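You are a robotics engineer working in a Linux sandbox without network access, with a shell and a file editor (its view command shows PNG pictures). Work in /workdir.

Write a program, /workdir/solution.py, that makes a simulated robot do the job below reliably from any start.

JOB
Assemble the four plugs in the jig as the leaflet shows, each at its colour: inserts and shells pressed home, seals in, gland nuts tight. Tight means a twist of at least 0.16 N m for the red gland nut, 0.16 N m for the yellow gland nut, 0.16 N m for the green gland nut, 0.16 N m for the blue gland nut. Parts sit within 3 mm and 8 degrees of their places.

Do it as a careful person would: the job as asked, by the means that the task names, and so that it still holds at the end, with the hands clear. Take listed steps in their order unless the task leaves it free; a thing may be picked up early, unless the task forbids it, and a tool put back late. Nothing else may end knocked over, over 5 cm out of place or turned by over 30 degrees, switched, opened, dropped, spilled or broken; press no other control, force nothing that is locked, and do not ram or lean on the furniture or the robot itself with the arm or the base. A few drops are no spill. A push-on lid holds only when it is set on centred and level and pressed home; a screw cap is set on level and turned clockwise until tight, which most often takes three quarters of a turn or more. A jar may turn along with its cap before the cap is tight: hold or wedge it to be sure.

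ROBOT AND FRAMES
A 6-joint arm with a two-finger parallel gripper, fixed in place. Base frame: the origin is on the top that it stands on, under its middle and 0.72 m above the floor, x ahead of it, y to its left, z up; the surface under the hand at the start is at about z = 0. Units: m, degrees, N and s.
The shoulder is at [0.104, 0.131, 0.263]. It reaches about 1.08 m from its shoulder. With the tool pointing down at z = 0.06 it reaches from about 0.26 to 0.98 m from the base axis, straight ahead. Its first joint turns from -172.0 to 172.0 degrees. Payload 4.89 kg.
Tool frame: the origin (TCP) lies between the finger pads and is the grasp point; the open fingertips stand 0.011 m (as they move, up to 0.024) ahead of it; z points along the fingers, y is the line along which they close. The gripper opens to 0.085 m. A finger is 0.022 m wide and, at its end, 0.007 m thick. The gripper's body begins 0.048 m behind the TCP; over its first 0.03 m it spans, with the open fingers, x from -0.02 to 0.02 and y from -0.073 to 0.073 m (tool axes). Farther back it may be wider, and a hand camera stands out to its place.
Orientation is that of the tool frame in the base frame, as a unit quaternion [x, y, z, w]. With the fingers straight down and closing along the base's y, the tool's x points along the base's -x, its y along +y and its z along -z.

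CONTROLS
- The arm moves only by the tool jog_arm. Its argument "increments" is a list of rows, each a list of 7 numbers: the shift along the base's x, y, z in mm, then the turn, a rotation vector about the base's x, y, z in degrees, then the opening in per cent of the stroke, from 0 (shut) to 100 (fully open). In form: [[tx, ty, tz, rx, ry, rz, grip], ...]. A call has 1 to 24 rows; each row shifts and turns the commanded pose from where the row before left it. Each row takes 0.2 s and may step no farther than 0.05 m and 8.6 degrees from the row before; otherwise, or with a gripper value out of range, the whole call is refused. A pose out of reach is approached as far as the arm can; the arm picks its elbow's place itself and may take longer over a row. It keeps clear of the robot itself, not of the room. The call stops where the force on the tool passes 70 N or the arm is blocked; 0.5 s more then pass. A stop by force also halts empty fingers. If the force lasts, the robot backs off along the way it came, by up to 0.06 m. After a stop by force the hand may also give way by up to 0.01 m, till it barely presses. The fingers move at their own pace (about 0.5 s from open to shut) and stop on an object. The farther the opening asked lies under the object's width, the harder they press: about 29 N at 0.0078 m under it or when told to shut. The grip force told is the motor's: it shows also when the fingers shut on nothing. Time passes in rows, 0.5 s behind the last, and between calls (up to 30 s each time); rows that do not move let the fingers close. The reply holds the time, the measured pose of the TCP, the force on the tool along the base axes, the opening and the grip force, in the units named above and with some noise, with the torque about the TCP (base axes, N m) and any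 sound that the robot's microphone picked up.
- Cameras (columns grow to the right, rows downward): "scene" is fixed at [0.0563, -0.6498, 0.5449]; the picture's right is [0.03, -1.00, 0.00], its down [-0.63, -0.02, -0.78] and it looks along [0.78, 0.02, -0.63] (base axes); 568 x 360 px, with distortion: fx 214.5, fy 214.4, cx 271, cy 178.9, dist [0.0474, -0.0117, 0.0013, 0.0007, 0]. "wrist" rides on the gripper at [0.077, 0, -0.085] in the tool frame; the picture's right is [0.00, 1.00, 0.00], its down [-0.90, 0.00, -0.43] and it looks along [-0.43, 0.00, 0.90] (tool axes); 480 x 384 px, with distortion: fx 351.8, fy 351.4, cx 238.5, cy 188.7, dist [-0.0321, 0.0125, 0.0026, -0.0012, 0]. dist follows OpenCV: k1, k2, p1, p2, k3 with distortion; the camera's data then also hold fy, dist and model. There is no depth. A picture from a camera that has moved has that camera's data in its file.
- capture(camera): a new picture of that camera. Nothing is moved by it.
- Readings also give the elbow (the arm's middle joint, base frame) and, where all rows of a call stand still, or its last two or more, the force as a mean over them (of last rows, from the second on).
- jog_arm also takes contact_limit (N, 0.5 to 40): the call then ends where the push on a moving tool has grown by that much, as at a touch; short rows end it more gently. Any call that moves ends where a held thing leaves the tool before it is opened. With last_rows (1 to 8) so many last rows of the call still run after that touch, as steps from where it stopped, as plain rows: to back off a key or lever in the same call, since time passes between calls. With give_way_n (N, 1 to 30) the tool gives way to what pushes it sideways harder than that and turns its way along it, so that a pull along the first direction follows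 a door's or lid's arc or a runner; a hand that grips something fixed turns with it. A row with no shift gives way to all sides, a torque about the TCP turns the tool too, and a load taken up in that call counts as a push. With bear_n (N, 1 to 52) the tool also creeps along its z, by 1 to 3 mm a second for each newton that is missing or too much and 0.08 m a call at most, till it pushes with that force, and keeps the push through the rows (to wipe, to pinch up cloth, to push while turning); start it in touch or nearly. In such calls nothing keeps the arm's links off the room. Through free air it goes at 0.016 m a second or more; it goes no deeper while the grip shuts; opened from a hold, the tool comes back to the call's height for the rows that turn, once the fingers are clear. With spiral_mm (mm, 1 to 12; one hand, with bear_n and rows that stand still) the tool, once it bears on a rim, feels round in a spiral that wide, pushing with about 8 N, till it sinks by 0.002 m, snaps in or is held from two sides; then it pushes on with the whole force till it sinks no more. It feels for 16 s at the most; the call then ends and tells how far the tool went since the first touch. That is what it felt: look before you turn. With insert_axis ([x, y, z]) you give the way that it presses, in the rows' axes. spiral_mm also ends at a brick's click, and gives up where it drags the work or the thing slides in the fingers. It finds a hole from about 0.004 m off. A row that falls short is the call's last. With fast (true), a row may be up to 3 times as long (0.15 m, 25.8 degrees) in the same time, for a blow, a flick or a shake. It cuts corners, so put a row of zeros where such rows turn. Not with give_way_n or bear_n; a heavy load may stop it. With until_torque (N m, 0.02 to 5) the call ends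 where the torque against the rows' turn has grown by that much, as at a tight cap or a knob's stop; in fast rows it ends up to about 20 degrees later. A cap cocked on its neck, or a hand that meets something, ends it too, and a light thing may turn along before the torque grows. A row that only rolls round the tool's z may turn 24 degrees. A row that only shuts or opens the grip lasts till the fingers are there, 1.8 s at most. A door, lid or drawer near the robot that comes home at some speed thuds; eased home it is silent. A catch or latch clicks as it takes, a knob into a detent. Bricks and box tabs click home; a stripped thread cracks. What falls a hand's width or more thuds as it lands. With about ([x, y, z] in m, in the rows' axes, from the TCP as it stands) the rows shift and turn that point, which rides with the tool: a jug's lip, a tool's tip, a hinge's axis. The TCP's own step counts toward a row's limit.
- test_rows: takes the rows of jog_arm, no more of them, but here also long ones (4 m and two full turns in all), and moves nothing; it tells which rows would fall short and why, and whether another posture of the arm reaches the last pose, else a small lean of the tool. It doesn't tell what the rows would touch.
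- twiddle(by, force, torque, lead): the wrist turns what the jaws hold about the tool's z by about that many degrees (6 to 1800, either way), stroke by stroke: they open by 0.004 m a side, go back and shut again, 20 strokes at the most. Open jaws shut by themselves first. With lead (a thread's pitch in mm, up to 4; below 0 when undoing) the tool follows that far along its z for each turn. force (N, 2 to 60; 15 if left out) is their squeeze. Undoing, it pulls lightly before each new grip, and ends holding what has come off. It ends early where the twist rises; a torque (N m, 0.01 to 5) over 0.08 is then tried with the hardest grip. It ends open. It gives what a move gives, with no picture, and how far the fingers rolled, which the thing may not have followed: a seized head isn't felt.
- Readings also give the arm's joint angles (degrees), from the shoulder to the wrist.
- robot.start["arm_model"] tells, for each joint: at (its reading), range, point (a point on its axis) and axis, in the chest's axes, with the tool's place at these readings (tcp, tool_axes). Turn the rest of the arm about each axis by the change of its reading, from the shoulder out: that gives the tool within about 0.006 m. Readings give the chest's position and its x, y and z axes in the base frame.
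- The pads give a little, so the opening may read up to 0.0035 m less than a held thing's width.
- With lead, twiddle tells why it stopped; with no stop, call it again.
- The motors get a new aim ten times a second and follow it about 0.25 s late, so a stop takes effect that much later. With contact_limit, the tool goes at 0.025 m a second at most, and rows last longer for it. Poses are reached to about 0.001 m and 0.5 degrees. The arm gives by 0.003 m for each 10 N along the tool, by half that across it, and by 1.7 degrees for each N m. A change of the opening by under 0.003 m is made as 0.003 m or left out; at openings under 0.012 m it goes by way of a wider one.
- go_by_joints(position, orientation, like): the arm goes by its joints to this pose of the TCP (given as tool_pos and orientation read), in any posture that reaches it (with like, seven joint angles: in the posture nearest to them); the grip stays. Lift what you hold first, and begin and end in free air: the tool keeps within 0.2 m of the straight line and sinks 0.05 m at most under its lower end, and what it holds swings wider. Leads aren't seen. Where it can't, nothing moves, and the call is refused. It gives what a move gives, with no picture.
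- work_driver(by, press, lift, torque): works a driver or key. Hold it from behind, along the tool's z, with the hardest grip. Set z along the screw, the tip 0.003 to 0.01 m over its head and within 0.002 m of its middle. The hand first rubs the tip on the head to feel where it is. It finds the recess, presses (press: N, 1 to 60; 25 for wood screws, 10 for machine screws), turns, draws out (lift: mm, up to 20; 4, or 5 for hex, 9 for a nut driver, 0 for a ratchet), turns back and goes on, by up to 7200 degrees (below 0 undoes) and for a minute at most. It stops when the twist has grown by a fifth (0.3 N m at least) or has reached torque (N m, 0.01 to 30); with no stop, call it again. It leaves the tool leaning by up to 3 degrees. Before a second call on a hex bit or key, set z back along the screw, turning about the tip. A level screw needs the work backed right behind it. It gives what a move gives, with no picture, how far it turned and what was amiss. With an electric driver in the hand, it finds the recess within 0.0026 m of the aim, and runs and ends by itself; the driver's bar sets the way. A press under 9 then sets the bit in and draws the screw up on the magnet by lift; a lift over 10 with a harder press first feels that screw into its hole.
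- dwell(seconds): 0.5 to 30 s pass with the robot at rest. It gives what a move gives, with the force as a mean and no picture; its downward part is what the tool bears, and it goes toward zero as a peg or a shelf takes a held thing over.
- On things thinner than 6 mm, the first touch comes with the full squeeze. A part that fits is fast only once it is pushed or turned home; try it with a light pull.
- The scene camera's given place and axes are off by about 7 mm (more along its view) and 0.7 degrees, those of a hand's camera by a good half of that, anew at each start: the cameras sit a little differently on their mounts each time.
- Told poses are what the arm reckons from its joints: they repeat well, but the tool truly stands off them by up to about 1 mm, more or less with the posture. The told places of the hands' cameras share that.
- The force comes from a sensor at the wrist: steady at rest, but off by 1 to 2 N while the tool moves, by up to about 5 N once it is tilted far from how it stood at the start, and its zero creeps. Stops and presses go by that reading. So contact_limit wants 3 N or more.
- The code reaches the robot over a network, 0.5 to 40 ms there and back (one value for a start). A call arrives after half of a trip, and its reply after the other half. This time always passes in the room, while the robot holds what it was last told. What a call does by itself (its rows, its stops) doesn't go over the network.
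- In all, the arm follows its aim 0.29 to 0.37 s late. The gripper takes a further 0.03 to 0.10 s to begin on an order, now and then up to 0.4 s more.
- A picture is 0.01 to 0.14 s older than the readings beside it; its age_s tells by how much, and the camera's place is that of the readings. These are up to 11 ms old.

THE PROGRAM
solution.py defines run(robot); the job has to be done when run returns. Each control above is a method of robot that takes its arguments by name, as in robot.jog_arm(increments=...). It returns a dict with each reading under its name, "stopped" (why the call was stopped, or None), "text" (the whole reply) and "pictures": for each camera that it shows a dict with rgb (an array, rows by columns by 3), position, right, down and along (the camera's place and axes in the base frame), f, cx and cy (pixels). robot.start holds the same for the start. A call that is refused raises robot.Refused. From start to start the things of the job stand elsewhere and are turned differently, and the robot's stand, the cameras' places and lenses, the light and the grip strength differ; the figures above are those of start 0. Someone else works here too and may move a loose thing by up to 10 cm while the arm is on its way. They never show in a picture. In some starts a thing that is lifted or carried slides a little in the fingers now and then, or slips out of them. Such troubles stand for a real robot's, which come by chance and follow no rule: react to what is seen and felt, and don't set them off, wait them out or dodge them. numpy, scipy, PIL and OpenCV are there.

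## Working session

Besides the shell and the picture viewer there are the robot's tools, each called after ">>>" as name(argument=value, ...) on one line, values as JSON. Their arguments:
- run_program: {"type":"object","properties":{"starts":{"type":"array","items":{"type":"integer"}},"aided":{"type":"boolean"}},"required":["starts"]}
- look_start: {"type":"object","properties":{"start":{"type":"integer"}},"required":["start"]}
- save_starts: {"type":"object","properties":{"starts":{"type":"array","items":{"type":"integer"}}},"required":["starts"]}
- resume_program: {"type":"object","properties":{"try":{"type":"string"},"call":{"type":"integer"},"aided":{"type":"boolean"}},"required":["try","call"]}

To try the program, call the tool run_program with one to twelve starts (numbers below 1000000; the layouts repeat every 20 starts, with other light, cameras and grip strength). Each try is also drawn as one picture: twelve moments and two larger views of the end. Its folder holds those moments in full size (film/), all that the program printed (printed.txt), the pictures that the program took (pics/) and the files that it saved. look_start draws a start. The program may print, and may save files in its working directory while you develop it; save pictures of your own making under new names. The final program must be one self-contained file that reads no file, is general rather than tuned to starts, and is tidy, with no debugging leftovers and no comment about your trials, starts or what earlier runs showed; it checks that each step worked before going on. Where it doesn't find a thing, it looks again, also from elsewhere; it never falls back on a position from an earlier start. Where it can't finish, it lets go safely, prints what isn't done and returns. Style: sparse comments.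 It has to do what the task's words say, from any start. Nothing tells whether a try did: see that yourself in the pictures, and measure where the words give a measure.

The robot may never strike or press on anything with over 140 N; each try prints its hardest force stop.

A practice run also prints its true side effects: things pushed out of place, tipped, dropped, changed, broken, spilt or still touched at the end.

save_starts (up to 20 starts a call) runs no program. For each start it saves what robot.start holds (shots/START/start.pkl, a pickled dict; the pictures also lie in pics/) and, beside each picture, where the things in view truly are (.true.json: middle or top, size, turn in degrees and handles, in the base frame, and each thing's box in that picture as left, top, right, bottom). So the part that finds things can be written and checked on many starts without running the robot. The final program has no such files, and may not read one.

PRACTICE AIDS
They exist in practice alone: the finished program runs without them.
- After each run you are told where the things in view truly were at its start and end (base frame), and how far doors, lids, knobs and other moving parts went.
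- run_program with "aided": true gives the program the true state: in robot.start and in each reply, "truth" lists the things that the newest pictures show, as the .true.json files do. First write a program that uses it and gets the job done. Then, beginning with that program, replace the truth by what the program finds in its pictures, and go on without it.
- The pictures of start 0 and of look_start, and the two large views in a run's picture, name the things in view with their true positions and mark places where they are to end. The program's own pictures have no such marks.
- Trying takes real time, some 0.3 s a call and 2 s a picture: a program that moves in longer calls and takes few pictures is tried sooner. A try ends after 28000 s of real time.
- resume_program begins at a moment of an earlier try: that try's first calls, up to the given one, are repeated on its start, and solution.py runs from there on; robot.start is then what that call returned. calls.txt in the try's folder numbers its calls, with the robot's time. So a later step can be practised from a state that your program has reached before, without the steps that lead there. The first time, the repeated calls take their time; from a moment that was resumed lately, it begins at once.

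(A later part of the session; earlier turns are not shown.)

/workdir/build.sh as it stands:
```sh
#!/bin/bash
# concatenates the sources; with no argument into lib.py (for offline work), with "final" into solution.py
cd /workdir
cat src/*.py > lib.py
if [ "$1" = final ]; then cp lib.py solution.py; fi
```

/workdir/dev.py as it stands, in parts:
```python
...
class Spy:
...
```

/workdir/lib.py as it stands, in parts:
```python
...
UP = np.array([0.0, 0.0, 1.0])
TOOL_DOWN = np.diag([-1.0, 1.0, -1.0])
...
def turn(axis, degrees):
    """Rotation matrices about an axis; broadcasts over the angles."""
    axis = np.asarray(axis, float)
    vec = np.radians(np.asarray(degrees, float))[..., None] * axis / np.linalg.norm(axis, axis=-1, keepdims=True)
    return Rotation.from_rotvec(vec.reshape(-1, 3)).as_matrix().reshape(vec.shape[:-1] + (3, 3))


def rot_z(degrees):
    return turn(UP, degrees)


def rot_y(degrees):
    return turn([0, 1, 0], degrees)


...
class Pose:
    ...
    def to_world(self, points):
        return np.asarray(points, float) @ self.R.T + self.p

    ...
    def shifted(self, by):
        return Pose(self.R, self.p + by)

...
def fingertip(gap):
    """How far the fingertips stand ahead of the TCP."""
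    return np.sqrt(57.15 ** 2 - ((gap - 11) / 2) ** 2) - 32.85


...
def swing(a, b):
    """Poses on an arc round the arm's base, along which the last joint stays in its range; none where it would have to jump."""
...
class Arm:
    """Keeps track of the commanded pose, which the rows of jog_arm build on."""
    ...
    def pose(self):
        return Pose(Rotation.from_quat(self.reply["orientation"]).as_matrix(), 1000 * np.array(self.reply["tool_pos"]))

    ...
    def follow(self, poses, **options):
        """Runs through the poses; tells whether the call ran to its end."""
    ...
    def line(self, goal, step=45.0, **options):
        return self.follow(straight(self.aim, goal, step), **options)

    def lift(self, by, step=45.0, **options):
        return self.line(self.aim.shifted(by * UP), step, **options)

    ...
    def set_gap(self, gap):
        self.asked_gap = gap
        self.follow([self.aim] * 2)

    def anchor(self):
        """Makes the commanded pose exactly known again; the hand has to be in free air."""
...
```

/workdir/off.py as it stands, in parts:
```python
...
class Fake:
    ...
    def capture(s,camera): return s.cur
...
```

```bash
cd /workdir && for r in 023 024; do echo "=== $r"; cut -c1-170 runs/${r}_start12/log.txt | grep -v capture | head -60; done
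```

```text
=== 023
2 t=132 jog 2  [ 208.4 -202.7   57.9] F [0.1, -0.6, 1.0] T [0.02, -0.04, -0.04] gap 46.4 0.0 j6 148.4 
3 t=134 jog 5  [ 208.5 -202.6  107.7] F [-0.3, -1.0, 0.7] T [0.08, -0.1, -0.08] gap 46.7 0.0 j6 148.4 
5 t=139 jog 20  [ 208.  -203.2   89.8] F [0.1, -0.7, 1.2] T [0.05, -0.04, -0.02] gap 46.7 0.1 j6 -19.2 
6 t=140 go_ 0  [ 208.1 -203.2   88.7] F [-0.2, -0.6, 1.0] T [0.04, -0.07, -0.03] gap 46.7 0.1 j6 -19.1 
7 t=142 jog 4 {'contact_limit': 5} [ 207.9 -203.1   51.1] F [-0.1, -0.5, 1.5] T [0.0, -0.06, -0.01] gap 46.4 0.0 j6 -19.1 
8 t=143 jog 3 {'contact_limit': 3} [ 208.2 -203.1   47.6] F [0.3, -0.6, 1.8] T [0.01, -0.01, 0.01] gap 46.7 0.4 j6 -19.1 stopped in row 3: the force on the tool changed b
9 t=144 jog 1  [ 208.3 -203.3   48.7] F [0.4, -0.5, 1.1] T [0.03, 0.02, -0.01] gap 46.7 0.0 j6 -19.1 
10 t=146 jog 2  [ 208.3 -203.3   49.1] F [0.4, -0.4, 1.6] T [0.0, 0.01, -0.05] gap 36.7 30.4 j6 -18.9 
12 t=147 jog 1  [ 208.7 -205.1   49.3] F [0.6, -0.9, 1.1] T [-0.08, 0.0, -0.03] gap 36.7 30.3 j6 -17.2 
13 t=148 jog 1  [ 209.5 -206.7   49.4] F [0.6, -0.7, 2.9] T [-0.11, 0.0, -0.03] gap 36.7 30.2 j6 -15.5 
15 t=149 jog 1  [ 210.2 -208.3   49.5] F [0.4, -0.6, 2.8] T [-0.1, 0.01, -0.09] gap 36.5 29.6 j6 -14.0 
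16 t=150 jog 1  [ 211.7 -209.8   49.2] F [0.4, -1.8, 3.3] T [-0.12, 0.0, -0.1] gap 36.5 29.1 j6 -12.4 
18 t=151 jog 1  [ 212.4 -211.2   48.8] F [0.2, -3.3, 2.6] T [-0.05, -0.21, -0.13] gap 36.5 28.6 j6 -11.3 
19 t=151 jog 1  [ 213.1 -212.6   48.3] F [0.4, -2.8, 3.5] T [-0.09, -0.12, -0.15] gap 35.9 28.1 j6 -10.1 
21 t=152 jog 1  [ 213.8 -214.1   47.2] F [0.6, -3.8, 3.2] T [-0.13, -0.19, -0.2] gap 35.9 28.1 j6 -8.7 
22 t=153 jog 1  [ 214.5 -215.3   46.4] F [1.0, -3.4, 7.3] T [-0.19, -0.22, -0.17] gap 35.9 27.6 j6 -7.5 
24 t=155 jog 2  [ 214.5 -215.3   46.3] F [0.9, -3.3, 3.8] T [-0.18, -0.18, -0.16] gap 46.4 0.1 j6 -7.5 
25 t=156 jog 4  [ 214.5 -215.2   86. ] F [0.7, -3.7, 3.6] T [-0.12, -0.2, -0.21] gap 46.4 0.1 j6 -7.5 
26 t=158 jog 5  [ 215.1 -215.6  110.7] F [0.1, -0.5, 0.9] T [0.02, -0.02, -0.02] gap 46.4 0.1 j6 -18.1 
28 t=159 jog 1  [ 206.5 -202.2   89.2] F [0.3, -0.5, 0.9] T [0.03, 0.0, -0.01] gap 46.4 0.1 j6 -19.2 
29 t=160 go_ 0  [ 206.5 -202.    89.2] F [0.4, -0.4, 0.9] T [0.0, 0.02, -0.01] gap 46.4 0.1 j6 -19.2 
30 t=162 jog 4 {'contact_limit': 5} [ 206.2 -201.4   50.7] F [0.6, -0.4, 1.2] T [0.01, 0.04, -0.01] gap 46.4 0.0 j6 -19.2 
31 t=163 jog 3 {'contact_limit': 3} [ 206.4 -201.6   47.6] F [0.2, -0.1, 2.3] T [-0.07, -0.02, -0.01] gap 46.4 0.4 j6 -19.3 stopped in row 3: the force on the tool change
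32 t=164 jog 1  [ 206.3 -201.7   48.8] F [0.5, -0.1, 1.0] T [-0.03, 0.02, 0.0] gap 46.4 0.1 j6 -19.2 
33 t=165 jog 2  [ 206.4 -201.7   49.2] F [0.3, -0.8, 3.5] T [0.08, -0.09, -0.04] gap 36.7 24.9 j6 -19.3 
35 t=166 jog 1  [ 207.  -203.2   49.3] F [1.2, -0.9, 1.9] T [-0.07, 0.03, -0.02] gap 36.7 24.4 j6 -17.6 
36 t=168 jog 1  [ 207.8 -205.1   49.5] F [0.1, -0.6, 2.2] T [0.0, -0.07, -0.07] gap 36.7 30.6 j6 -15.9 
38 t=169 jog 1  [ 208.6 -206.7   49.5] F [0.4, -0.7, 3.2] T [-0.04, 0.02, -0.07] gap 36.7 30.1 j6 -14.4 
39 t=170 jog 1  [ 209.6 -208.4   49.3] F [1.2, -1.0, 3.5] T [-0.09, -0.05, -0.1] gap 36.5 30.0 j6 -12.9 
41 t=171 jog 1  [ 210.6 -209.9   48.8] F [0.6, -1.7, 3.3] T [-0.13, -0.07, -0.1] gap 36.5 29.3 j6 -11.5 
42 t=171 jog 1  [ 211.3 -211.3   48.1] F [1.4, -1.7, 3.7] T [-0.18, -0.03, -0.08] gap 36.5 29.0 j6 -10.3 
44 t=172 jog 1  [ 211.9 -212.7   47.5] F [0.6, -2.5, 3.4] T [-0.15, -0.2, -0.14] gap 36.5 29.4 j6 -9.0 
45 t=173 jog 1  [ 212.6 -214.    46.1] F [0.5, -2.0, 5.6] T [-0.21, -0.23, -0.16] gap 36.5 29.1 j6 -7.7 
47 t=175 jog 2  [ 212.6 -214.    46.1] F [0.7, -3.5, 3.7] T [-0.16, -0.18, -0.18] gap 45.9 0.1 j6 -7.7 
48 t=176 jog 4  [ 212.6 -213.9   86.2] F [0.8, -3.6, 3.6] T [-0.13, -0.19, -0.19] gap 45.9 0.0 j6 -7.7 
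49 t=178 jog 5  [ 212.9 -214.2  111.2] F [-0.2, -0.5, 0.9] T [0.01, -0.06, -0.04] gap 45.9 0.2 j6 -18.6 
51 t=179 jog 1  [ 205.5 -201.1   89.2] F [0.3, -0.9, 1.0] T [0.09, -0.01, -0.01] gap 45.9 0.1 j6 -19.5 
52 t=180 go_ 0  [ 205.5 -201.    89.2] F [0.2, -1.1, 0.9] T [0.12, -0.01, -0.02] gap 45.9 0.1 j6 -19.5 
53 t=182 jog 4 {'contact_limit': 5} [ 205.5 -200.8   51.1] F [0.3, -0.5, 1.1] T [0.02, -0.01, 0.0] gap 45.9 0.0 j6 -19.5 
54 t=183 jog 3 {'contact_limit': 3} [ 205.6 -200.8   47.7] F [-0.2, -1.1, 1.2] T [0.06, -0.07, -0.03] gap 45.9 0.1 j6 -19.5 stopped in row 3: the force on the tool change
55 t=184 jog 1  [ 205.5 -200.6   48.7] F [0.2, -0.6, 0.6] T [0.05, 0.0, -0.02] gap 45.9 0.0 j6 -19.5 
56 t=186 jog 2  [ 205.5 -200.5   49.1] F [-0.1, 0.0, 1.0] T [-0.04, -0.06, -0.03] gap 36.7 30.6 j6 -19.5 
58 t=187 jog 1  [ 206.2 -202.4   49.2] F [0.7, 0.2, 1.4] T [-0.07, 0.05, 0.01] gap 36.7 30.2 j6 -17.9 
59 t=188 jog 1  [ 207.1 -204.4   49.4] F [0.2, -1.2, 2.5] T [-0.02, -0.05, -0.02] gap 36.7 29.7 j6 -16.1 
61 t=189 jog 1  [ 207.8 -205.9   49.3] F [0.7, -1.1, 2.4] T [-0.02, -0.04, 0.05] gap 36.5 29.1 j6 -14.4 
62 t=190 jog 1  [ 208.9 -207.4   49.4] F [0.8, -1.1, 2.6] T [-0.02, -0.03, -0.08] gap 36.5 29.7 j6 -12.9 
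64 t=191 jog 1  [ 209.5 -208.9   48.6] F [0.9, -0.9, 3.4] T [-0.13, -0.01, -0.04] gap 36.5 29.7 j6 -11.7 
65 t=191 jog 1  [ 210.9 -210.2   48. ] F [0.3, -1.4, 3.2] T [-0.15, -0.05, -0.11] gap 36.5 29.8 j6 -10.2 
67 t=192 jog 1  [ 211.6 -211.8   47.3] F [0.6, -2.5, 3.4] T [-0.16, -0.23, -0.15] gap 36.5 29.7 j6 -8.9 
68 t=193 jog 1  [ 212.3 -213.    46.3] F [0.9, -3.2, 3.1] T [-0.17, -0.12, -0.18] gap 36.5 29.5 j6 -7.9 
70 t=195 jog 2  [ 212.3 -213.1   46.1] F [0.6, -3.6, 3.6] T [-0.12, -0.2, -0.2] gap 45.9 0.0 j6 -7.9 
71 t=196 jog 4  [ 212.2 -212.8   85.8] F [0.9, -3.7, 3.2] T [-0.08, -0.15, -0.19] gap 46.4 0.1 j6 -7.9 
72 t=198 jog 5  [ 212.5 -212.9  111.1] F [-0.1, -0.2, 0.6] T [0.0, -0.06, -0.03] gap 46.4 0.2 j6 -18.8 
74 t=199 jog 1  [ 205.  -200.2   89.1] F [-0.1, -0.6, 1.2] T [0.03, -0.07, -0.01] gap 45.9 0.1 j6 -19.8 
75 t=200 go_ 0  [ 205.  -200.1   89.2] F [0.3, -0.6, 1.1] T [0.03, 0.01, 0.0] gap 45.9 0.0 j6 -19.8 
76 t=202 jog 4 {'contact_limit': 5} [ 205.  -199.6   51. ] F [0.4, -0.3, 1.1] T [0.0, 0.01, 0.0] gap 45.9 0.2 j6 -19.7 
77 t=203 jog 3 {'contact_limit': 3} [ 205.1 -199.7   47.8] F [0.5, -0.5, 1.9] T [0.02, 0.0, -0.01] gap 46.4 0.0 j6 -19.7 stopped in row 3: the force on the tool changed b
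78 t=204 jog 1  [ 205.  -199.6   48.7] F [0.3, -0.5, 1.2] T [0.02, 0.0, -0.01] gap 46.4 0.0 j6 -19.7 
79 t=206 jog 2  [ 205.1 -199.6   49.1] F [-0.1, -0.6, 1.4] T [0.05, -0.07, -0.03] gap 36.7 30.5 j6 -19.6 
81 t=207 jog 1  [ 206.  -201.4   49.5] F [0.3, -0.5, 2.0] T [0.01, -0.19, 0.1] gap 36.7 30.4 j6 -17.8 
=== 024
2 t=133 jog 6  [ 248.6 -223.    57.9] F [-1.3, 0.9, 3.7] T [-0.05, -0.09, -0.1] gap 30.8 30.1 j6 153.9 
3 t=134 jog 2  [ 248.6 -223.    57.9] F [-0.5, -0.3, 0.8] T [-0.02, -0.11, -0.05] gap 46.4 0.0 j6 153.9 
4 t=136 jog 5  [ 248.4 -222.4  108.2] F [-0.1, -0.7, 0.9] T [0.03, -0.07, -0.07] gap 46.7 0.0 j6 153.9 
6 t=140 jog 17  [ 248.4 -224.3   81.3] F [0.3, 0.1, 0.4] T [-0.01, 0.04, 0.0] gap 46.7 0.0 j6 8.4 
7 t=141 go_ 0  [ 247.6 -225.4   81.4] F [0.7, 0.2, 0.1] T [-0.03, 0.09, 0.0] gap 46.7 0.1 j6 8.2 
8 t=143 jog 4 {'contact_limit': 5} [ 247.6 -225.    48.7] F [-0.2, 0.2, 0.6] T [-0.02, -0.05, 0.01] gap 46.4 0.1 j6 8.2 
9 t=144 jog 3 {'contact_limit': 3} [ 247.8 -224.9   45.7] F [0.0, 0.3, 1.3] T [0.0, -0.02, -0.01] gap 46.7 0.0 j6 8.3 stopped in row 3: the force on the tool changed by a
10 t=145 jog 1  [ 247.5 -225.    46.8] F [0.2, 0.3, 0.4] T [-0.04, 0.01, 0.0] gap 46.7 0.0 j6 8.2 
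11 t=146 jog 2  [ 247.6 -224.9   47.2] F [-0.3, 1.4, 5.7] T [0.04, 0.08, -0.02] gap 36.7 30.7 j6 8.6 
13 t=147 jog 1  [ 247.8 -226.9   47.7] F [0.4, -0.2, 1.1] T [-0.32, 0.06, 0.0] gap 36.7 30.8 j6 7.9 
15 t=148 jog 1  [ 248.  -228.2   48.6] F [0.1, -0.1, 1.1] T [-0.31, -0.05, 0.0] gap 36.7 30.7 j6 7.2 
16 t=149 jog 1  [ 248.  -230.7   52.7] F [1.1, -3.1, 2.1] T [0.05, 0.12, -0.02] gap 30.8 29.5 j6 6.4 
18 t=150 jog 1  [ 248.2 -231.8   52. ] F [-0.4, -0.5, 11.4] T [-0.17, -0.01, -0.02] gap 30.8 31.0 j6 6.2 
19 t=151 jog 1  [ 248.3 -234.    51.6] F [0.7, -1.8, 8.4] T [-0.1, 0.11, 0.01] gap 30.8 31.0 j6 5.5 
21 t=152 jog 1  [ 248.2 -235.1   51.1] F [0.9, -3.1, 8.6] T [-0.2, 0.05, -0.01] gap 30.8 30.9 j6 4.9 
22 t=153 jog 1  [ 248.  -236.5   50.4] F [1.0, -3.6, 8.8] T [-0.25, 0.1, 0.02] gap 30.8 30.6 j6 4.4 
24 t=154 jog 1  [ 248.4 -237.5   49.8] F [1.9, -4.3, 6.7] T [-0.21, 0.02, 0.06] gap 30.8 30.8 j6 4.2 
25 t=155 jog 1  [ 248.4 -238.7   48.6] F [1.3, -4.2, 5.8] T [-0.31, 0.11, 0.11] gap 30.8 31.0 j6 3.7 
27 t=156 jog 2  [ 248.3 -237.8   47.4] F [1.7, -2.3, 2.8] T [-0.09, 0.12, 0.13] gap 45.6 0.0 j6 3.7 
28 t=157 jog 4  [ 248.3 -237.5   87.8] F [1.5, -2.8, 3.0] T [-0.07, 0.1, 0.07] gap 45.6 0.1 j6 3.8 
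29 t=159 jog 6  [ 248.1 -237.4  102.7] F [-0.3, 0.1, -0.3] T [0.0, -0.06, -0.01] gap 45.6 0.1 j6 8.0 
31 t=161 jog 2  [ 248.3 -237.8  102.9] F [0.0, 0.3, -0.2] T [-0.04, 0.0, -0.01] gap 0.0 23.9 j6 8.0 
32 t=162 jog 1  [ 246.8 -218.2   84.9] F [0.8, 0.1, 0.6] T [-0.02, 0.1, -0.01] gap 0.0 24.4 j6 8.6 
33 t=164 jog 7 {'contact_limit': 3} [ 246.9 -217.6   73.5] F [-0.1, 0.6, 1.8] T [-0.02, -0.02, -0.02] gap 0.0 24.0 j6 8.6 stopped in row 7: the force on the tool changed 
34 t=165 jog 1  [ 247.  -217.9   73.4] F [-1.0, 2.5, 3.4] T [0.04, -0.04, -0.02] gap 0.0 21.1 j6 8.6 
35 t=166 jog 1  [ 247.  -217.8   73.4] F [-0.5, 0.8, 4.1] T [0.02, -0.05, -0.03] gap 0.0 21.2 j6 8.6 
36 t=166 jog 1  [ 247.1 -217.8   73.3] F [-0.7, 1.9, 7.7] T [0.01, -0.03, -0.04] gap 0.0 21.2 j6 8.6 
37 t=167 jog 1  [ 247.1 -217.9   73.3] F [-0.7, 2.1, 9.7] T [0.01, -0.05, -0.04] gap 0.0 21.0 j6 8.7 
38 t=168 jog 1  [ 247.2 -217.9   73.2] F [-1.1, 3.2, 15.1] T [0.12, -0.03, -0.04] gap 0.0 21.0 j6 8.7 
39 t=169 jog 1  [ 247.2 -218.    73.2] F [-0.9, 3.4, 16.6] T [0.07, -0.01, -0.03] gap 0.0 20.6 j6 8.7 
40 t=170 jog 1  [ 247.3 -218.1   73.1] F [-1.0, 3.9, 17.7] T [0.14, -0.03, -0.03] gap 0.0 21.2 j6 8.6 
41 t=171 jog 1  [ 247.4 -218.1   73. ] F [-1.5, 4.4, 21.7] T [0.13, -0.05, -0.04] gap 0.0 20.8 j6 8.7 
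42 t=172 jog 1  [ 247.6 -218.3   73. ] F [-1.3, 4.7, 24.4] T [0.17, -0.03, -0.03] gap 0.0 20.6 j6 8.7 
43 t=173 jog 1  [ 247.7 -218.4   73. ] F [-0.9, 5.1, 24.7] T [0.14, 0.0, -0.04] gap 0.0 20.7 j6 8.7 
44 t=174 jog 1  [ 247.6 -218.6   72.8] F [1.3, 6.2, 28.4] T [0.18, -0.11, -0.04] gap 0.0 21.0 j6 8.5 
45 t=174 jog 1  [ 247.6 -218.5   72.7] F [-1.7, 3.8, 31.0] T [0.14, -0.07, -0.05] gap 0.0 21.0 j6 8.7 
46 t=175 jog 1  [ 247.5 -218.6   72.7] F [-1.7, 3.2, 30.2] T [0.16, -0.04, -0.05] gap 0.0 20.9 j6 8.7 
47 t=176 jog 1  [ 247.4 -218.6   72.6] F [-1.9, 4.2, 35.0] T [0.2, -0.05, -0.05] gap 0.0 21.2 j6 8.6 
48 t=177 jog 1  [ 247.3 -218.7   72.5] F [-2.0, 4.1, 37.2] T [0.23, -0.07, -0.05] gap 0.0 21.1 j6 8.6 
49 t=178 jog 1  [ 246.8 -218.7   72.2] F [-2.2, 5.2, 41.4] T [0.22, -0.07, -0.04] gap 0.0 21.0 j6 8.5 
```

```bash
cd /workdir && for r in 045 046 047 048; do echo "=== $r"; ls -d runs/${r}_* ; tail -n +4 runs/${r}_start12/solution.py | cut -c1-220 | head -40; grep TRUTH runs/${r}_start12/log.txt | cut -c1-170 | head -24; done
```

```text
=== 045
runs/045_start12
def run(robot):
    spy=Spy(robot)
    st=dict(robot.start); st['pictures']=spy.capture(camera='wrist')['pictures']; spy.start=st
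    arm=Arm(spy); arm.asked_gap=22
    def truth(tag):
        r=spy.capture(camera='wrist'); T={t['name']:t for t in r['truth']}; t=T.get('yellow pin insert'); b=T.get('slotted block')
        cv2.imwrite(f'e_{spy.n:03d}.jpg',r['pictures']['wrist']['rgb'][:,:,::-1])
        print(tag,t and (np.array(t['centre'])*1000,t['yaw'],t['tilt']),'block',b and (np.array(b['centre'])*1000,b['yaw']),'load',arm.load.round(2),'gap',round(arm.gap,1)); return t
    arm.set_gap(46); arm.lift(50,10)
    t=truth('start')
    P=35
    for stroke in range(2):
        c=np.array(t['centre'])*1000
        rim=c-0.6*UP; h=rim[2]-24.3; t0=2; s,co=np.sin(np.radians(t0)),np.cos(np.radians(t0))
        a=17; d=(h-a*s)/co; print('a,d',a,d)
        R0=rot_z(2)@TOOL_DOWN; R1=R0@rot_y(t0)
        contact=np.array([a-11,0,fingertip(37)-d])
        tool=Pose(R1,rim-R1@contact)
        arm.asked_gap=44
        arm.follow(swing(arm.aim,tool.shifted(40*UP))); arm.anchor(); rest=arm.load
        arm.line(tool.shifted(3*UP),10,contact_limit=5)
        arm.set_gap(38.5)
        arm.line(tool.shifted(-4*UP),2,contact_limit=3)
        print('touch at',arm.pose.p[2]-tool.p[2])
        arm.line(Pose(R1,np.r_[tool.p[:2],arm.pose.p[2]+0.4]))
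        arm.set_gap(28); truth('gripped')
        corner=np.array([-11,0,fingertip(37)]); z0=arm.aim.to_world(corner)[2]; xy=arm.aim.to_world(contact)
        def pose(th,psi,press):
            R=rot_z(psi)@R0@rot_y(th); p=xy-R@contact; p[2]=z0-(R@corner)[2]-press/2.7
            return Pose(R,p)
        arm.follow([pose(t0,0,P*k/4) for k in (1,2,3,4,4)]); truth('pressed')
        th=t0
        for k in range(8):
            rows=[]
            for side in (1,-1,1,-1):
                th+=1.2
                rows+=[pose(th,side*x,P) for x in (-2.6,2.6,8,8)]
            rows+=[pose(th,-2.6,P),pose(th,0,P)]
            ok=arm.follow(rows); truth(f'th {th:.0f} {ok}')
            if not ok: break
=== 046
runs/046_start12
def run(robot):
    spy=Spy(robot)
    st=dict(robot.start); st['pictures']=spy.capture(camera='wrist')['pictures']; spy.start=st
    arm=Arm(spy); arm.asked_gap=22
    def truth(tag):
        r=spy.capture(camera='wrist'); T={t['name']:t for t in r['truth']}; t=T.get('yellow pin insert'); b=T.get('slotted block')
        cv2.imwrite(f'e_{spy.n:03d}.jpg',r['pictures']['wrist']['rgb'][:,:,::-1])
        print(tag,t and (np.array(t['centre'])*1000,t['yaw'],t['tilt']),'block',b and (np.array(b['centre'])*1000,b['yaw']),'load',arm.load.round(2),'gap',round(arm.gap,1)); return t
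    arm.set_gap(46); arm.lift(50,10)
    t=truth('start')
    P=35
    for stroke in range(2):
        c=np.array(t['centre'])*1000
        rim=c-0.6*UP; h=rim[2]-24.3; t0=2; s,co=np.sin(np.radians(t0)),np.cos(np.radians(t0))
        a=17; d=(h-a*s)/co; print('a,d',a,d)
        R0=rot_z(183)@TOOL_DOWN; R1=R0@rot_y(-t0)
        contact=np.array([11-a,0,fingertip(37)-d])
        tool=Pose(R1,rim-R1@contact)
        arm.asked_gap=44
        arm.follow(swing(arm.aim,tool.shifted(40*UP))); arm.anchor(); rest=arm.load
        arm.line(tool.shifted(3*UP),10,contact_limit=5)
        arm.set_gap(38.5)
        arm.line(tool.shifted(-4*UP),2,contact_limit=3)
        print('touch at',arm.pose.p[2]-tool.p[2]); assert arm.pose.p[2]<tool.p[2]+4
        arm.line(Pose(R1,np.r_[tool.p[:2],arm.pose.p[2]+0.4]))
        arm.set_gap(28); truth('gripped')
        corner=np.array([11,0,fingertip(37)]); z0=arm.aim.to_world(corner)[2]; xy=arm.aim.to_world(contact)
        def pose(th,psi,press):
            R=rot_z(psi)@R0@rot_y(-th); p=xy-R@contact; p[2]=z0-(R@corner)[2]-press/2.7
            return Pose(R,p)
        arm.follow([pose(t0,0,P*k/4) for k in (1,2,3,4,4)]); truth('pressed')
        th=t0
        for k in range(6):
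            rows=[]
            for side in (1,-1,1,-1):
                th+=1.2
                rows+=[pose(th,side*x,P) for x in (-2.6,2.6,8,8)]
            rows+=[pose(th,-2.6,P),pose(th,0,P)]
            ok=arm.follow(rows); truth(f'th {th:.0f} {ok}')
            if not ok: break
=== 047
runs/047_start12
def run(robot):
    spy=Spy(robot)
    st=dict(robot.start); st['pictures']=spy.capture(camera='wrist')['pictures']; spy.start=st
    arm=Arm(spy); arm.asked_gap=22
    def truth(tag):
        r=spy.capture(camera='wrist'); T={t['name']:t for t in r['truth']}; t=T.get('yellow pin insert'); b=T.get('slotted block')
        cv2.imwrite(f'e_{spy.n:03d}.jpg',r['pictures']['wrist']['rgb'][:,:,::-1])
        print(tag,t and (np.array(t['centre'])*1000,t['yaw'],t['tilt']),'block',b and (np.array(b['centre'])*1000,b['yaw']),'load',arm.load.round(2),'gap',round(arm.gap,1)); return t
    arm.set_gap(46); arm.lift(50,10)
    t=truth('start')
    P=35
    for stroke in range(2):
        c=np.array(t['centre'])*1000
        rim=c-0.6*UP; h=rim[2]-24.3; t0=16; s,co=np.sin(np.radians(t0)),np.cos(np.radians(t0))
        d=max(1.5,(h-17*s)/co); a=(h-d*co)/s; print('a,d',a,d)
        R0=rot_z(345)@TOOL_DOWN; R1=R0@rot_y(t0)
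        contact=np.array([a-11,0,fingertip(37)-d])
        tool=Pose(R1,rim-R1@contact)
        arm.asked_gap=44
        arm.follow(swing(arm.aim,tool.shifted(40*UP))); arm.anchor(); rest=arm.load
        arm.line(tool.shifted(3*UP),10,contact_limit=5)
        arm.set_gap(38.5)
        arm.line(tool.shifted(-4*UP),2,contact_limit=3)
        print('touch at',arm.pose.p[2]-tool.p[2]); assert arm.pose.p[2]<tool.p[2]+4
        arm.line(Pose(R1,np.r_[tool.p[:2],arm.pose.p[2]+0.4]))
        arm.set_gap(28); truth('gripped')
        corner=np.array([-11,0,fingertip(37)]); z0=arm.aim.to_world(corner)[2]; xy=arm.aim.to_world(contact)
        def pose(th,psi,press):
            R=rot_z(psi)@R0@rot_y(th); p=xy-R@contact; p[2]=z0-(R@corner)[2]-press/2.7
            return Pose(R,p)
        arm.follow([pose(t0,0,P*k/4) for k in (1,2,3,4,4)]); truth('pressed')
        th=t0
        for k in range(7):
            rows=[]
            for side in (1,-1,1,-1):
                th+=1.2
                rows+=[pose(th,side*x,P) for x in (-2.6,2.6,8,8)]
            rows+=[pose(th,-2.6,P),pose(th,0,P)]
            ok=arm.follow(rows); truth(f'th {th:.0f} {ok}')
            if not ok: break
=== 048
runs/048_start12
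def run(robot):
    spy=Spy(robot)
    st=dict(robot.start); st['pictures']=spy.capture(camera='wrist')['pictures']; spy.start=st
    arm=Arm(spy); arm.asked_gap=22; rest=np.zeros(4)
    def truth(tag):
        r=spy.capture(camera='wrist'); T={t['name']:t for t in r['truth']}; t=T.get('yellow pin insert'); b=T.get('green pin insert')
        cv2.imwrite(f'e_{spy.n:03d}.jpg',r['pictures']['wrist']['rgb'][:,:,::-1])
        load=arm.load-rest; c=np.array(t['centre'])*1000
        tw=load[3]-np.cross(c-arm.pose.p,load[:3])[2]/1000
        print(tag,c,t['yaw'],t['tilt'],'block',b and b['yaw'],'rel',b and wrap(t['yaw']-b['yaw'],180),'F',load[:3],'tw %.2f'%tw,'gap',round(arm.gap,1)); return t
    arm.set_gap(46); arm.lift(50,10)
    t=truth('start'); c=np.array(t['centre'])*1000
    R0=rot_z(299)@TOOL_DOWN; R1=R0@rot_y(16)
    contact=np.array([0,0,fingertip(31)-4.2]); tool=Pose(R1,c+8*UP-R1@contact)
    arm.asked_gap=42
    arm.follow(swing(arm.aim,tool.shifted(40*UP))); arm.anchor(); arm.line(tool,10,contact_limit=5); rest=arm.load
    arm.set_gap(20); truth('gripped')
    def pose(psi,press): 
        R=rot_z(psi); return Pose(R@tool.R,c+R@(tool.p-c)-press/2.7*UP)
    for P in (14,):
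        arm.follow([pose(0,P)]*2); truth('pressed')
        for psi in (3,6,9,12,9,6,3,0,-3,-6,-9,-12,-15,-9,-3,3):
            arm.follow([pose(psi,P)]*2); truth(f'psi {psi}')
    arm.follow([pose(0,0)]*2); arm.set_gap(46); arm.lift(40,10); truth('end')
```

```bash
cd /workdir && for r in 045 046 047 048; do echo "=== $r"; cut -c1-190 runs/${r}_start12/printed.txt | head -26; done; python - <<'E'
import cv2,glob
fs=sorted(glob.glob('runs/047_start12/e_*.jpg'))[:4]+sorted(glob.glob('runs/048_start12/e_*.jpg'))[:2]
import numpy as np
im=[cv2.imread(f) for f in fs]
cv2.imwrite('tmp/m.png',np.vstack([np.hstack(im[:3]),np.hstack(im[3:6])]))
E
```

```text
=== 045
start (array([ 208., -202.,   28.]), 94.0, 0) block None load [-0.3 -1.   0.7 -0.1] gap 46.7
a,d 17 2.508236505966634
touch at 41.22819885868758
gripped (array([ 208., -202.,   28.]), 94.0, 0) block None load [ 0.3  0.4  0.3 -0. ] gap 27.5
pressed (array([ 208., -202.,   28.]), 94.0, 0) block None load [-0.1  0.5  0.3  0. ] gap 27.5
th 7 True (array([ 208., -202.,   28.]), 94.0, 0) block None load [-0.3 -0.3  0.2 -0. ] gap 27.5
th 12 True (array([ 208., -202.,   28.]), 94.0, 0) block None load [-0.1 -0.2  0.4 -0. ] gap 27.5
th 16 True (array([ 208., -202.,   28.]), 94.0, 0) block None load [-0.5 -0.5  0.7 -0.1] gap 27.5
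th 21 True (array([ 208., -202.,   28.]), 94.0, 0) block None load [-0.5 -0.7  0.8 -0.1] gap 27.5
th 26 True (array([ 208., -202.,   28.]), 94.0, 0) block None load [-0.5 -0.3  1.5 -0.1] gap 27.5
th 31 True (array([ 208., -202.,   28.]), 94.0, 0) block None load [-0.8 -1.2  1.4 -0.1] gap 27.5
th 36 True (array([ 208., -202.,   28.]), 94.0, 0) block None load [-0.3 -1.4  1.3 -0.2] gap 27.5
th 40 True (array([ 208., -202.,   28.]), 94.0, 0) block None load [-0.7 -2.1  1.2 -0.3] gap 27.5
after (array([ 208., -202.,   28.]), 94.0, 0) block None load [ 0.1 -0.1  0.1 -0. ] gap 45.6
a,d 17 2.508236505966634
touch at 52.22819885868758
gripped (array([ 208., -202.,   28.]), 94.0, 0) block None load [ 0.   0.3 -0.1 -0. ] gap 27.5
pressed (array([ 208., -202.,   28.]), 94.0, 0) block None load [-0.1  0.2  0.4  0. ] gap 27.5
th 7 True (array([ 208., -202.,   28.]), 94.0, 0) block None load [ 0.1 -0.2  0.4 -0. ] gap 27.5
th 12 True (array([ 208., -202.,   28.]), 94.0, 0) block None load [-0.1 -0.4  0.4 -0. ] gap 27.5
th 16 True (array([ 208., -202.,   28.]), 94.0, 0) block None load [-0.4 -0.2  0.9 -0. ] gap 27.5
th 21 True (array([ 208., -202.,   28.]), 94.0, 0) block None load [-0.9 -0.7  0.4 -0.1] gap 27.5
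th 26 True (array([ 208., -202.,   28.]), 94.0, 0) block None load [-0.6 -0.9  0.9 -0.1] gap 27.5
th 31 True (array([ 208., -202.,   28.]), 94.0, 0) block None load [-0.6 -1.1  1.5 -0.1] gap 27.5
th 36 True (array([ 208., -202.,   28.]), 94.0, 0) block None load [-0.4 -1.1  1.2 -0.1] gap 27.5
th 40 True (array([ 208., -202.,   28.]), 94.0, 0) block None load [-0.8 -1.2  1.5 -0.2] gap 27.5
=== 046
start (array([ 208., -202.,   28.]), 94.0, 0) block None load [-0.3 -1.   0.7 -0.1] gap 46.7
a,d 17 2.508236505966634
touch at 42.328198858687585
Traceback (most recent call last):
  File "solution.py", line 27, in run
    print('touch at',arm.pose.p[2]-tool.p[2]); assert arm.pose.p[2]<tool.p[2]+4
                                                      ^^^^^^^^^^^^^^^^^^^^^^^^^
AssertionError
=== 047
start (array([ 208., -202.,   28.]), 94.0, 0) block None load [-0.4 -0.6  0.7 -0.1] gap 46.7
a,d 6.01553969772286 1.5
touch at -1.0505048880775405
gripped (array([ 208., -202.,   28.]), 93.0, 0) block None load [-0.2  0.6  0.2 -0. ] gap 36.7
pressed (array([ 208., -202.,   28.]), 93.0, 0) block None load [-3.9  9.2 43.5 -0.1] gap 36.7
th 21 True (array([ 208., -206.,   28.]), 85.0, 0) block None load [-5.7 -1.3 35.  -0.7] gap 36.5
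th 26 True (array([ 208., -206.,   28.]), 84.0, 2) block None load [-5.4 -1.1 35.9 -0.7] gap 36.5
th 30 True (array([ 209., -205.,   28.]), 87.0, 1) block None load [ 0.6 -2.1 36.3 -0.6] gap 36.5
th 35 True (array([ 208., -206.,   28.]), 85.0, 0) block None load [-5.8 -5.8 34.5 -0.7] gap 36.5
th 40 True (array([ 209., -205.,   28.]), 86.0, 0) block None load [-2.5 -5.2 35.7 -0.7] gap 36.5
th 45 True (array([ 209., -206.,   28.]), 85.0, 1) block None load [-4.4 -6.9 36.3 -0.8] gap 36.5
th 50 True (array([ 209., -205.,   28.]), 85.0, 0) block None load [-3.6 -7.6 38.7 -0.8] gap 36.5
after (array([ 208., -201.,   28.]), 86.0, 1) block None load [-0.4 -0.6  1.  -0.1] gap 46.4
a,d 6.01553969772286 1.5
touch at -2.0505048880775476
gripped (array([ 208., -201.,   28.]), 86.0, 1) block None load [-0.3 -0.8  1.  -0. ] gap 36.5
pressed (array([ 208., -201.,   28.]), 86.0, 1) block None load [-3.3  9.  44.4 -0.1] gap 36.5
th 21 True (array([ 208., -203.,   28.]), 83.0, 2) block None load [-6.2  4.6 41.1 -0.8] gap 36.5
th 26 True (array([ 208., -203.,   28.]), 83.0, 3) block None load [-7.1  4.6 41.3 -0.9] gap 36.5
th 30 True (array([ 210., -206.,   28.]), 81.0, 3) block None load [-5.7 -7.2 36.2 -0.7] gap 36.5
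th 35 True (array([ 212., -205.,   28.]), 84.0, 4) block None load [ 0.5 -2.9 36.8 -0.7] gap 36.5
th 40 True (array([ 212., -205.,   28.]), 84.0, 4) block None load [ 0.  -3.2 39.4 -0.8] gap 36.5
th 45 True (array([ 212., -205.,   28.]), 84.0, 3) block None load [ 1.2 -5.3 39.9 -0.8] gap 36.5
th 50 True (array([ 212., -205.,   29.]), 84.0, 4) block None load [-0.2 -5.4 42.2 -0.8] gap 36.5
after (array([ 210., -201.,   29.]), 85.0, 3) block None load [-0.3 -0.2  0.5 -0.1] gap 46.4
=== 048
start [ 208. -202.   28.] 94.0 0 block -89.0 rel 3.0 F [-0.4 -0.6  0.7] tw -0.06 gap 46.7
gripped [ 208. -202.   28.] 94.0 0 block -89.0 rel 3.0 F [ 0.2 -0.6 -0.3] tw -0.00 gap 30.8
pressed [ 208. -202.   28.] 94.0 0 block -89.0 rel 3.0 F [-0.7  3.2 17.8] tw -0.06 gap 30.8
psi 3 [ 208. -202.   28.] 95.0 0 block -89.0 rel 4.0 F [ 0.4  3.4 17.8] tw -0.13 gap 30.8
psi 6 [ 208. -202.   27.] 95.0 0 block -89.0 rel 4.0 F [ 1.4  0.4 16.2] tw -0.16 gap 30.8
psi 9 [ 208. -202.   27.] 96.0 1 block -89.0 rel 5.0 F [ 0.8  1.  16.6] tw -0.20 gap 30.5
psi 12 [ 208. -202.   27.] 97.0 1 block -89.0 rel 6.0 F [ 0.1  1.1 13.1] tw -0.29 gap 30.5
psi 9 [ 208. -202.   27.] 95.0 0 block -89.0 rel 4.0 F [ 2.2  1.7 14. ] tw 0.10 gap 30.5
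psi 6 [ 208. -202.   27.] 92.0 1 block -89.0 rel 1.0 F [ 0.2  0.6 12.9] tw 0.16 gap 30.5
psi 3 [ 208. -202.   27.] 89.0 1 block -89.0 rel -2.0 F [ 0.1  0.  13. ] tw 0.14 gap 30.5
psi 0 [ 208. -202.   27.] 86.0 1 block -89.0 rel -5.0 F [-0.2  0.3 13.1] tw 0.30 gap 30.5
psi -3 [ 208. -202.   27.] 84.0 0 block -90.0 rel -6.0 F [-0.7 -0.6 13.2] tw 0.26 gap 30.5
psi -6 [ 208. -202.   27.] 82.0 0 block -91.0 rel -7.0 F [ 0.7 -1.8 12.2] tw 0.34 gap 30.5
psi -9 [ 208. -202.   27.] 80.0 0 block -93.0 rel -7.0 F [-0.4  0.3 12.8] tw 0.35 gap 30.5
psi -12 [ 207. -202.   27.] 77.0 0 block -95.0 rel -8.0 F [ 0.5 -1.9  9.5] tw 0.31 gap 30.5
psi -15 [ 207. -202.   27.] 74.0 0 block -98.0 rel -8.0 F [ 0.6 -1.1 10.2] tw 0.33 gap 30.5
psi -9 [ 207. -202.   27.] 79.0 0 block -98.0 rel -3.0 F [ 0.2 -0.6 10.6] tw -0.16 gap 30.5
psi -3 [ 207. -201.   27.] 84.0 0 block -97.0 rel 1.0 F [-1.5 -1.5 10.1] tw -0.21 gap 30.5
psi 3 [ 207. -201.   27.] 89.0 0 block -94.0 rel 3.0 F [ 1.   0.6 10.2] tw -0.26 gap 30.5
end [ 207. -200.   27.] 87.0 0 block -95.0 rel 2.0 F [ 0.5 -0.2 -0.5] tw -0.01 gap 46.4
```

View /workdir/tmp/m.png

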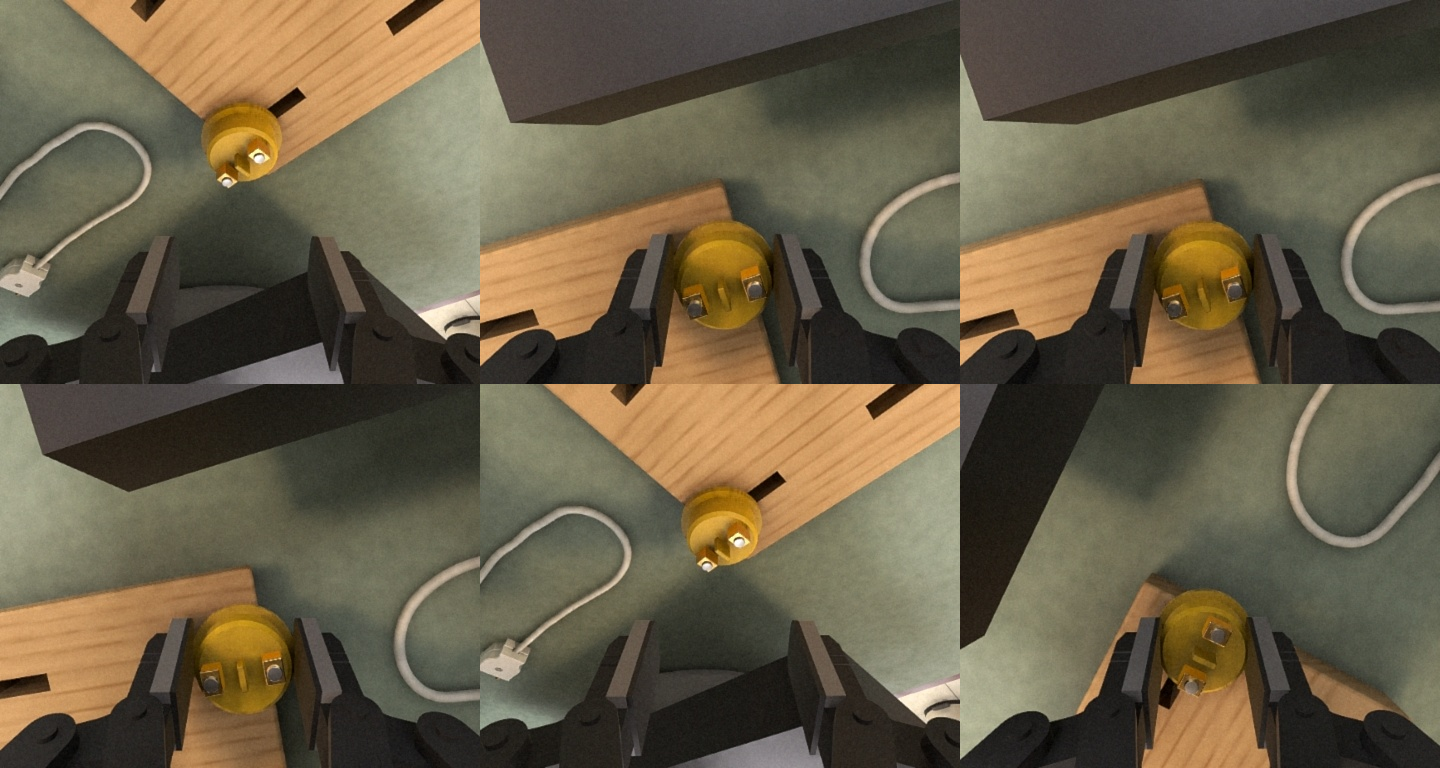

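```bash
cd /workdir && ./build.sh >/dev/null; cat > tmp/exp060.py <<'E'
import sys; sys.path.insert(0,'/workdir')
from lib import *
from dev import *
def run(robot):
    spy=Spy(robot)
    arm=Arm(spy); rest=np.zeros(4)
    def truth(tag):
        r=spy.capture(camera='wrist'); T={t['name']:t for t in r['truth']}; t=T.get('yellow pin insert'); b=T.get('slotted block')
        cv2.imwrite(f'e_{spy.n:03d}.jpg',r['pictures']['wrist']['rgb'][:,:,::-1])
        load=arm.load-rest
        print(spy.n,tag,t and (np.array(t['centre'])*1000,t['yaw'],t['tilt']),'blk',b and (np.array(b['centre'])*1000,b['yaw']),'F',load[:3],'T',arm.reply['wrist_torque'],'gap',round(arm.gap,1),'tip',arm.pose.to_world([0,0,fingertip(37)])); return t
    c=np.array([208.,-202,27.6])
    R1=rot_z(299)@TOOL_DOWN@rot_y(16)
    contact=np.array([0,0,fingertip(31)-4.2]); tool=Pose(R1,c+8*UP-R1@contact)
    arm.asked_gap=42
    arm.follow(swing(arm.aim,tool.shifted([60,-60,150]))); arm.follow(swing(arm.aim,tool.shifted(40*UP))); arm.anchor(); truth('start'); arm.line(tool,10,contact_limit=5)
    arm.set_gap(20); arm.line(arm.aim.shifted([25,0,0.5]),8); arm.set_gap(44); arm.lift(45,10)
    t=truth('dragged'); c=np.array(t['centre'])*1000
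    yaw=91.0
    along=rot_z(yaw-90)[:,0]; across=np.cross(UP,along)
    R0=rot_z(yaw+180)@TOOL_DOWN
    mid=np.r_[c[:2],24]-3*across
    level=Pose(R0,mid+fingertip(37)*UP)
    arm.asked_gap=42
    arm.follow(swing(arm.aim,level.shifted(35*UP))); arm.anchor(); rest=arm.load
    arm.line(level.shifted(3*UP),10,contact_limit=5)
    arm.set_gap(40)
    arm.line(level.shifted(-4*UP),2,contact_limit=3); print('touch',arm.pose.p[2]-level.p[2])
    dz=arm.pose.p[2]-level.p[2]; level=level.shifted((dz+0.3)*UP); mid=mid+0*UP
    def about(pose,point,deg): R=turn(across,deg); return Pose(R@pose.R,point+R@(pose.p-point))
    for k in range(8):
        arm.line(level.shifted(0.4*UP),3); arm.set_gap(26); truth('gripped')
        P=14; TH=8
        poses=[about(level,mid+26*along,th).shifted(-P/2.7*UP) for th in (0,0,2,4,6,8,8)]
        if k<2:
            for q in poses: arm.follow([q]); print('    F',(arm.load-rest)[:3],'T',arm.reply['wrist_torque'],'gap',round(arm.gap,1))
        else: arm.follow(poses)
        truth('lifted')
        top=about(level,mid+26*along,TH)
        arm.follow([about(top,mid,-th).shifted(-5/2.7*UP) for th in (0,2,4,6,8,8)]); truth('returned')
        arm.follow([about(top,mid,-TH)]); arm.set_gap(41)
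    arm.lift(45,10); truth('end')
E
cp tmp/exp060.py solution.py
```

```text
(no output)
```

>>> run_program(starts=[12], aided=true)

```text
start 12: the program ran to its end; ended at 100 s after 101 calls; force stops 0; side effects: none; picture: runs/060_start12/film.png
truly, at the start (base frame, m): cord seal middle [0.311, -0.774, 0.009], turned -173.0 degrees; cord seal middle [0.385, -0.721, 0.009], turned -152.0 degrees; cord seal middle [0.422, -0.782, 0.009], turned -56.0 degrees; cord seal middle [0.292, -0.982, 0.009], turned 34.0 degrees; red pin insert middle [0.274, -0.223, 0.027], turned -89.0 degrees; red plug shell middle [0.16, -0.811, 0.022], turned -54.0 degrees; red gland nut middle [0.318, -0.357, 0.011], turned -61.0 degrees; yellow pin insert middle [0.208, -0.202, 0.028], turned 94.0 degrees; yellow plug shell middle [0.254, -0.93, 0.022], turned -116.0 degrees; yellow gland nut middle [0.405, -0.425, 0.011], turned -88.0 degrees; green pin insert middle [0.274, -0.289, 0.027], turned -89.0 degrees; green plug shell middle [0.163, -0.714, 0.022], turned -36.0 degrees; green gland nut middle [0.416, -0.338, 0.011], turned -100.0 degrees; blue pin insert middle [0.229, -0.37, 0.022], turned 47.0 degrees; blue plug shell middle [0.335, -0.825, 0.022], turned -85.0 degrees; blue gland nut middle [0.508, -0.293, 0.011], turned 88.0 degrees
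truly, at the end (base frame, m): cord seal middle [0.311, -0.774, 0.009], turned -173.0 degrees; cord seal middle [0.385, -0.721, 0.009], turned -152.0 degrees; cord seal middle [0.422, -0.782, 0.009], turned -56.0 degrees; cord seal middle [0.292, -0.982, 0.009], turned 34.0 degrees; red pin insert middle [0.298, -0.223, 0.027], turned -89.0 degrees; red plug shell middle [0.16, -0.811, 0.022], turned -54.0 degrees; red gland nut middle [0.318, -0.357, 0.011], turned -61.0 degrees; yellow pin insert middle [0.233, -0.202, 0.028], turned 94.0 degrees; yellow plug shell middle [0.254, -0.93, 0.022], turned -116.0 degrees; yellow gland nut middle [0.405, -0.425, 0.011], turned -88.0 degrees; green pin insert middle [0.299, -0.289, 0.027], turned -89.0 degrees; green plug shell middle [0.163, -0.714, 0.022], turned -36.0 degrees; green gland nut middle [0.416, -0.338, 0.011], turned -100.0 degrees; blue pin insert middle [0.229, -0.37, 0.022], turned 47.0 degrees; blue plug shell middle [0.335, -0.825, 0.022], turned -85.0 degrees; blue gland nut middle [0.508, -0.293, 0.011], turned 88.0 degrees
2 0.2] T [-0.01, 0.04, -0.02] gap 25.7 tip [ 232.9 -204.9   97.2]
50 lifted (array([ 233., -202.,   28.]), 94.0, 0) blk None F [0.2 0.5 0.1] T [-0.06, -0.01, 0.0] gap 25.7 tip [ 238.  -205.1   94.7]
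52 returned (array([ 233., -202.,   28.]), 94.0, 0) blk None F [0.2 0.3 0.3] T [-0.01, 0.0, -0.02] gap 25.7 tip [ 233.  -205.    98.1]
57 gripped (array([ 233., -202.,   28.]), 94.0, 0) blk None F [0.5 0.3 0. ] T [-0.03, 0.06, -0.01] gap 25.7 tip [ 232.9 -205.2   96.8]
59 lifted (array([ 233., -202.,   28.]), 94.0, 0) blk None F [ 0.  -0.5  0.3] T [0.07, -0.03, -0.03] gap 25.7 tip [ 238.1 -205.    94.2]
61 returned (array([ 233., -202.,   28.]), 94.0, 0) blk None F [ 0.8 -0.1  0.4] T [0.03, 0.1, -0.01] gap 25.7 tip [ 233.  -204.9   98.3]
66 gripped (array([ 233., -202.,   28.]), 94.0, 0) blk None F [0.5 0.3 0.7] T [-0.02, 0.04, 0.0] gap 26.5 tip [ 232.6 -205.2   96.6]
68 lifted (array([ 233., -202.,   28.]), 94.0, 0) blk None F [ 0.1 -0.2 -0.2] T [0.01, -0.03, -0.03] gap 26.5 tip [ 237.7 -204.8   94.7]
70 returned (array([ 233., -202.,   28.]), 94.0, 0) blk None F [0.7 0.5 0.3] T [-0.07, 0.07, 0.0] gap 26.5 tip [ 232.8 -204.9   98.2]
75 gripped (array([ 233., -202.,   28.]), 94.0, 0) blk None F [0.6 0.  0. ] T [0.02, 0.05, -0.01] gap 26.5 tip [ 232.8 -205.1   97.3]
77 lifted (array([ 233., -202.,   28.]), 94.0, 0) blk None F [-0.2 -0.4  0.1] T [0.06, -0.06, -0.02] gap 26.5 tip [ 238.4 -204.6   94.6]
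79 returned (array([ 233., -202.,   28.]), 94.0, 0) blk None F [0.9 0.2 0. ] T [0.0, 0.09, -0.02] gap 26.5 tip [ 232.8 -204.9   97.7]
84 gripped (array([ 233., -202.,   28.]), 94.0, 0) blk None F [ 0.2  0.1 -0.1] T [-0.01, 0.0, -0.01] gap 26.5 tip [ 232.9 -204.8   96.9]
86 lifted (array([ 233., -202.,   28.]), 94.0, 0) blk None F [-0.2 -0.1  0.4] T [0.01, -0.06, -0.03] gap 26.5 tip [ 238.  -204.8   94.7]
88 returned (array([ 233., -202.,   28.]), 94.0, 0) blk None F [0.2 0.1 0.1] T [0.02, 0.01, -0.01] gap 26.5 tip [ 232.9 -205.3   98.3]
93 gripped (array([ 233., -202.,   28.]), 94.0, 0) blk None F [ 0.1 -0.3  0.1] T [0.07, -0.01, 0.0] gap 26.5 tip [ 233.  -205.2   96.8]
95 lifted (array([ 233., -202.,   28.]), 94.0, 0) blk None F [-0.1  0.   0.2] T [0.0, -0.05, -0.02] gap 26.5 tip [ 238.3 -204.7   94.6]
97 returned (array([ 233., -202.,   28.]), 94.0, 0) blk None F [0.5 0.6 0.6] T [-0.06, 0.04, -0.01] gap 26.5 tip [ 233.3 -204.9   98.2]
101 end (array([ 233., -202.,   28.]), 94.0, 0) blk None F [0.2 0.3 0.6] T [-0.04, 0.0, -0.02] gap 41.6 tip [ 233.1 -204.5  144.9]
```

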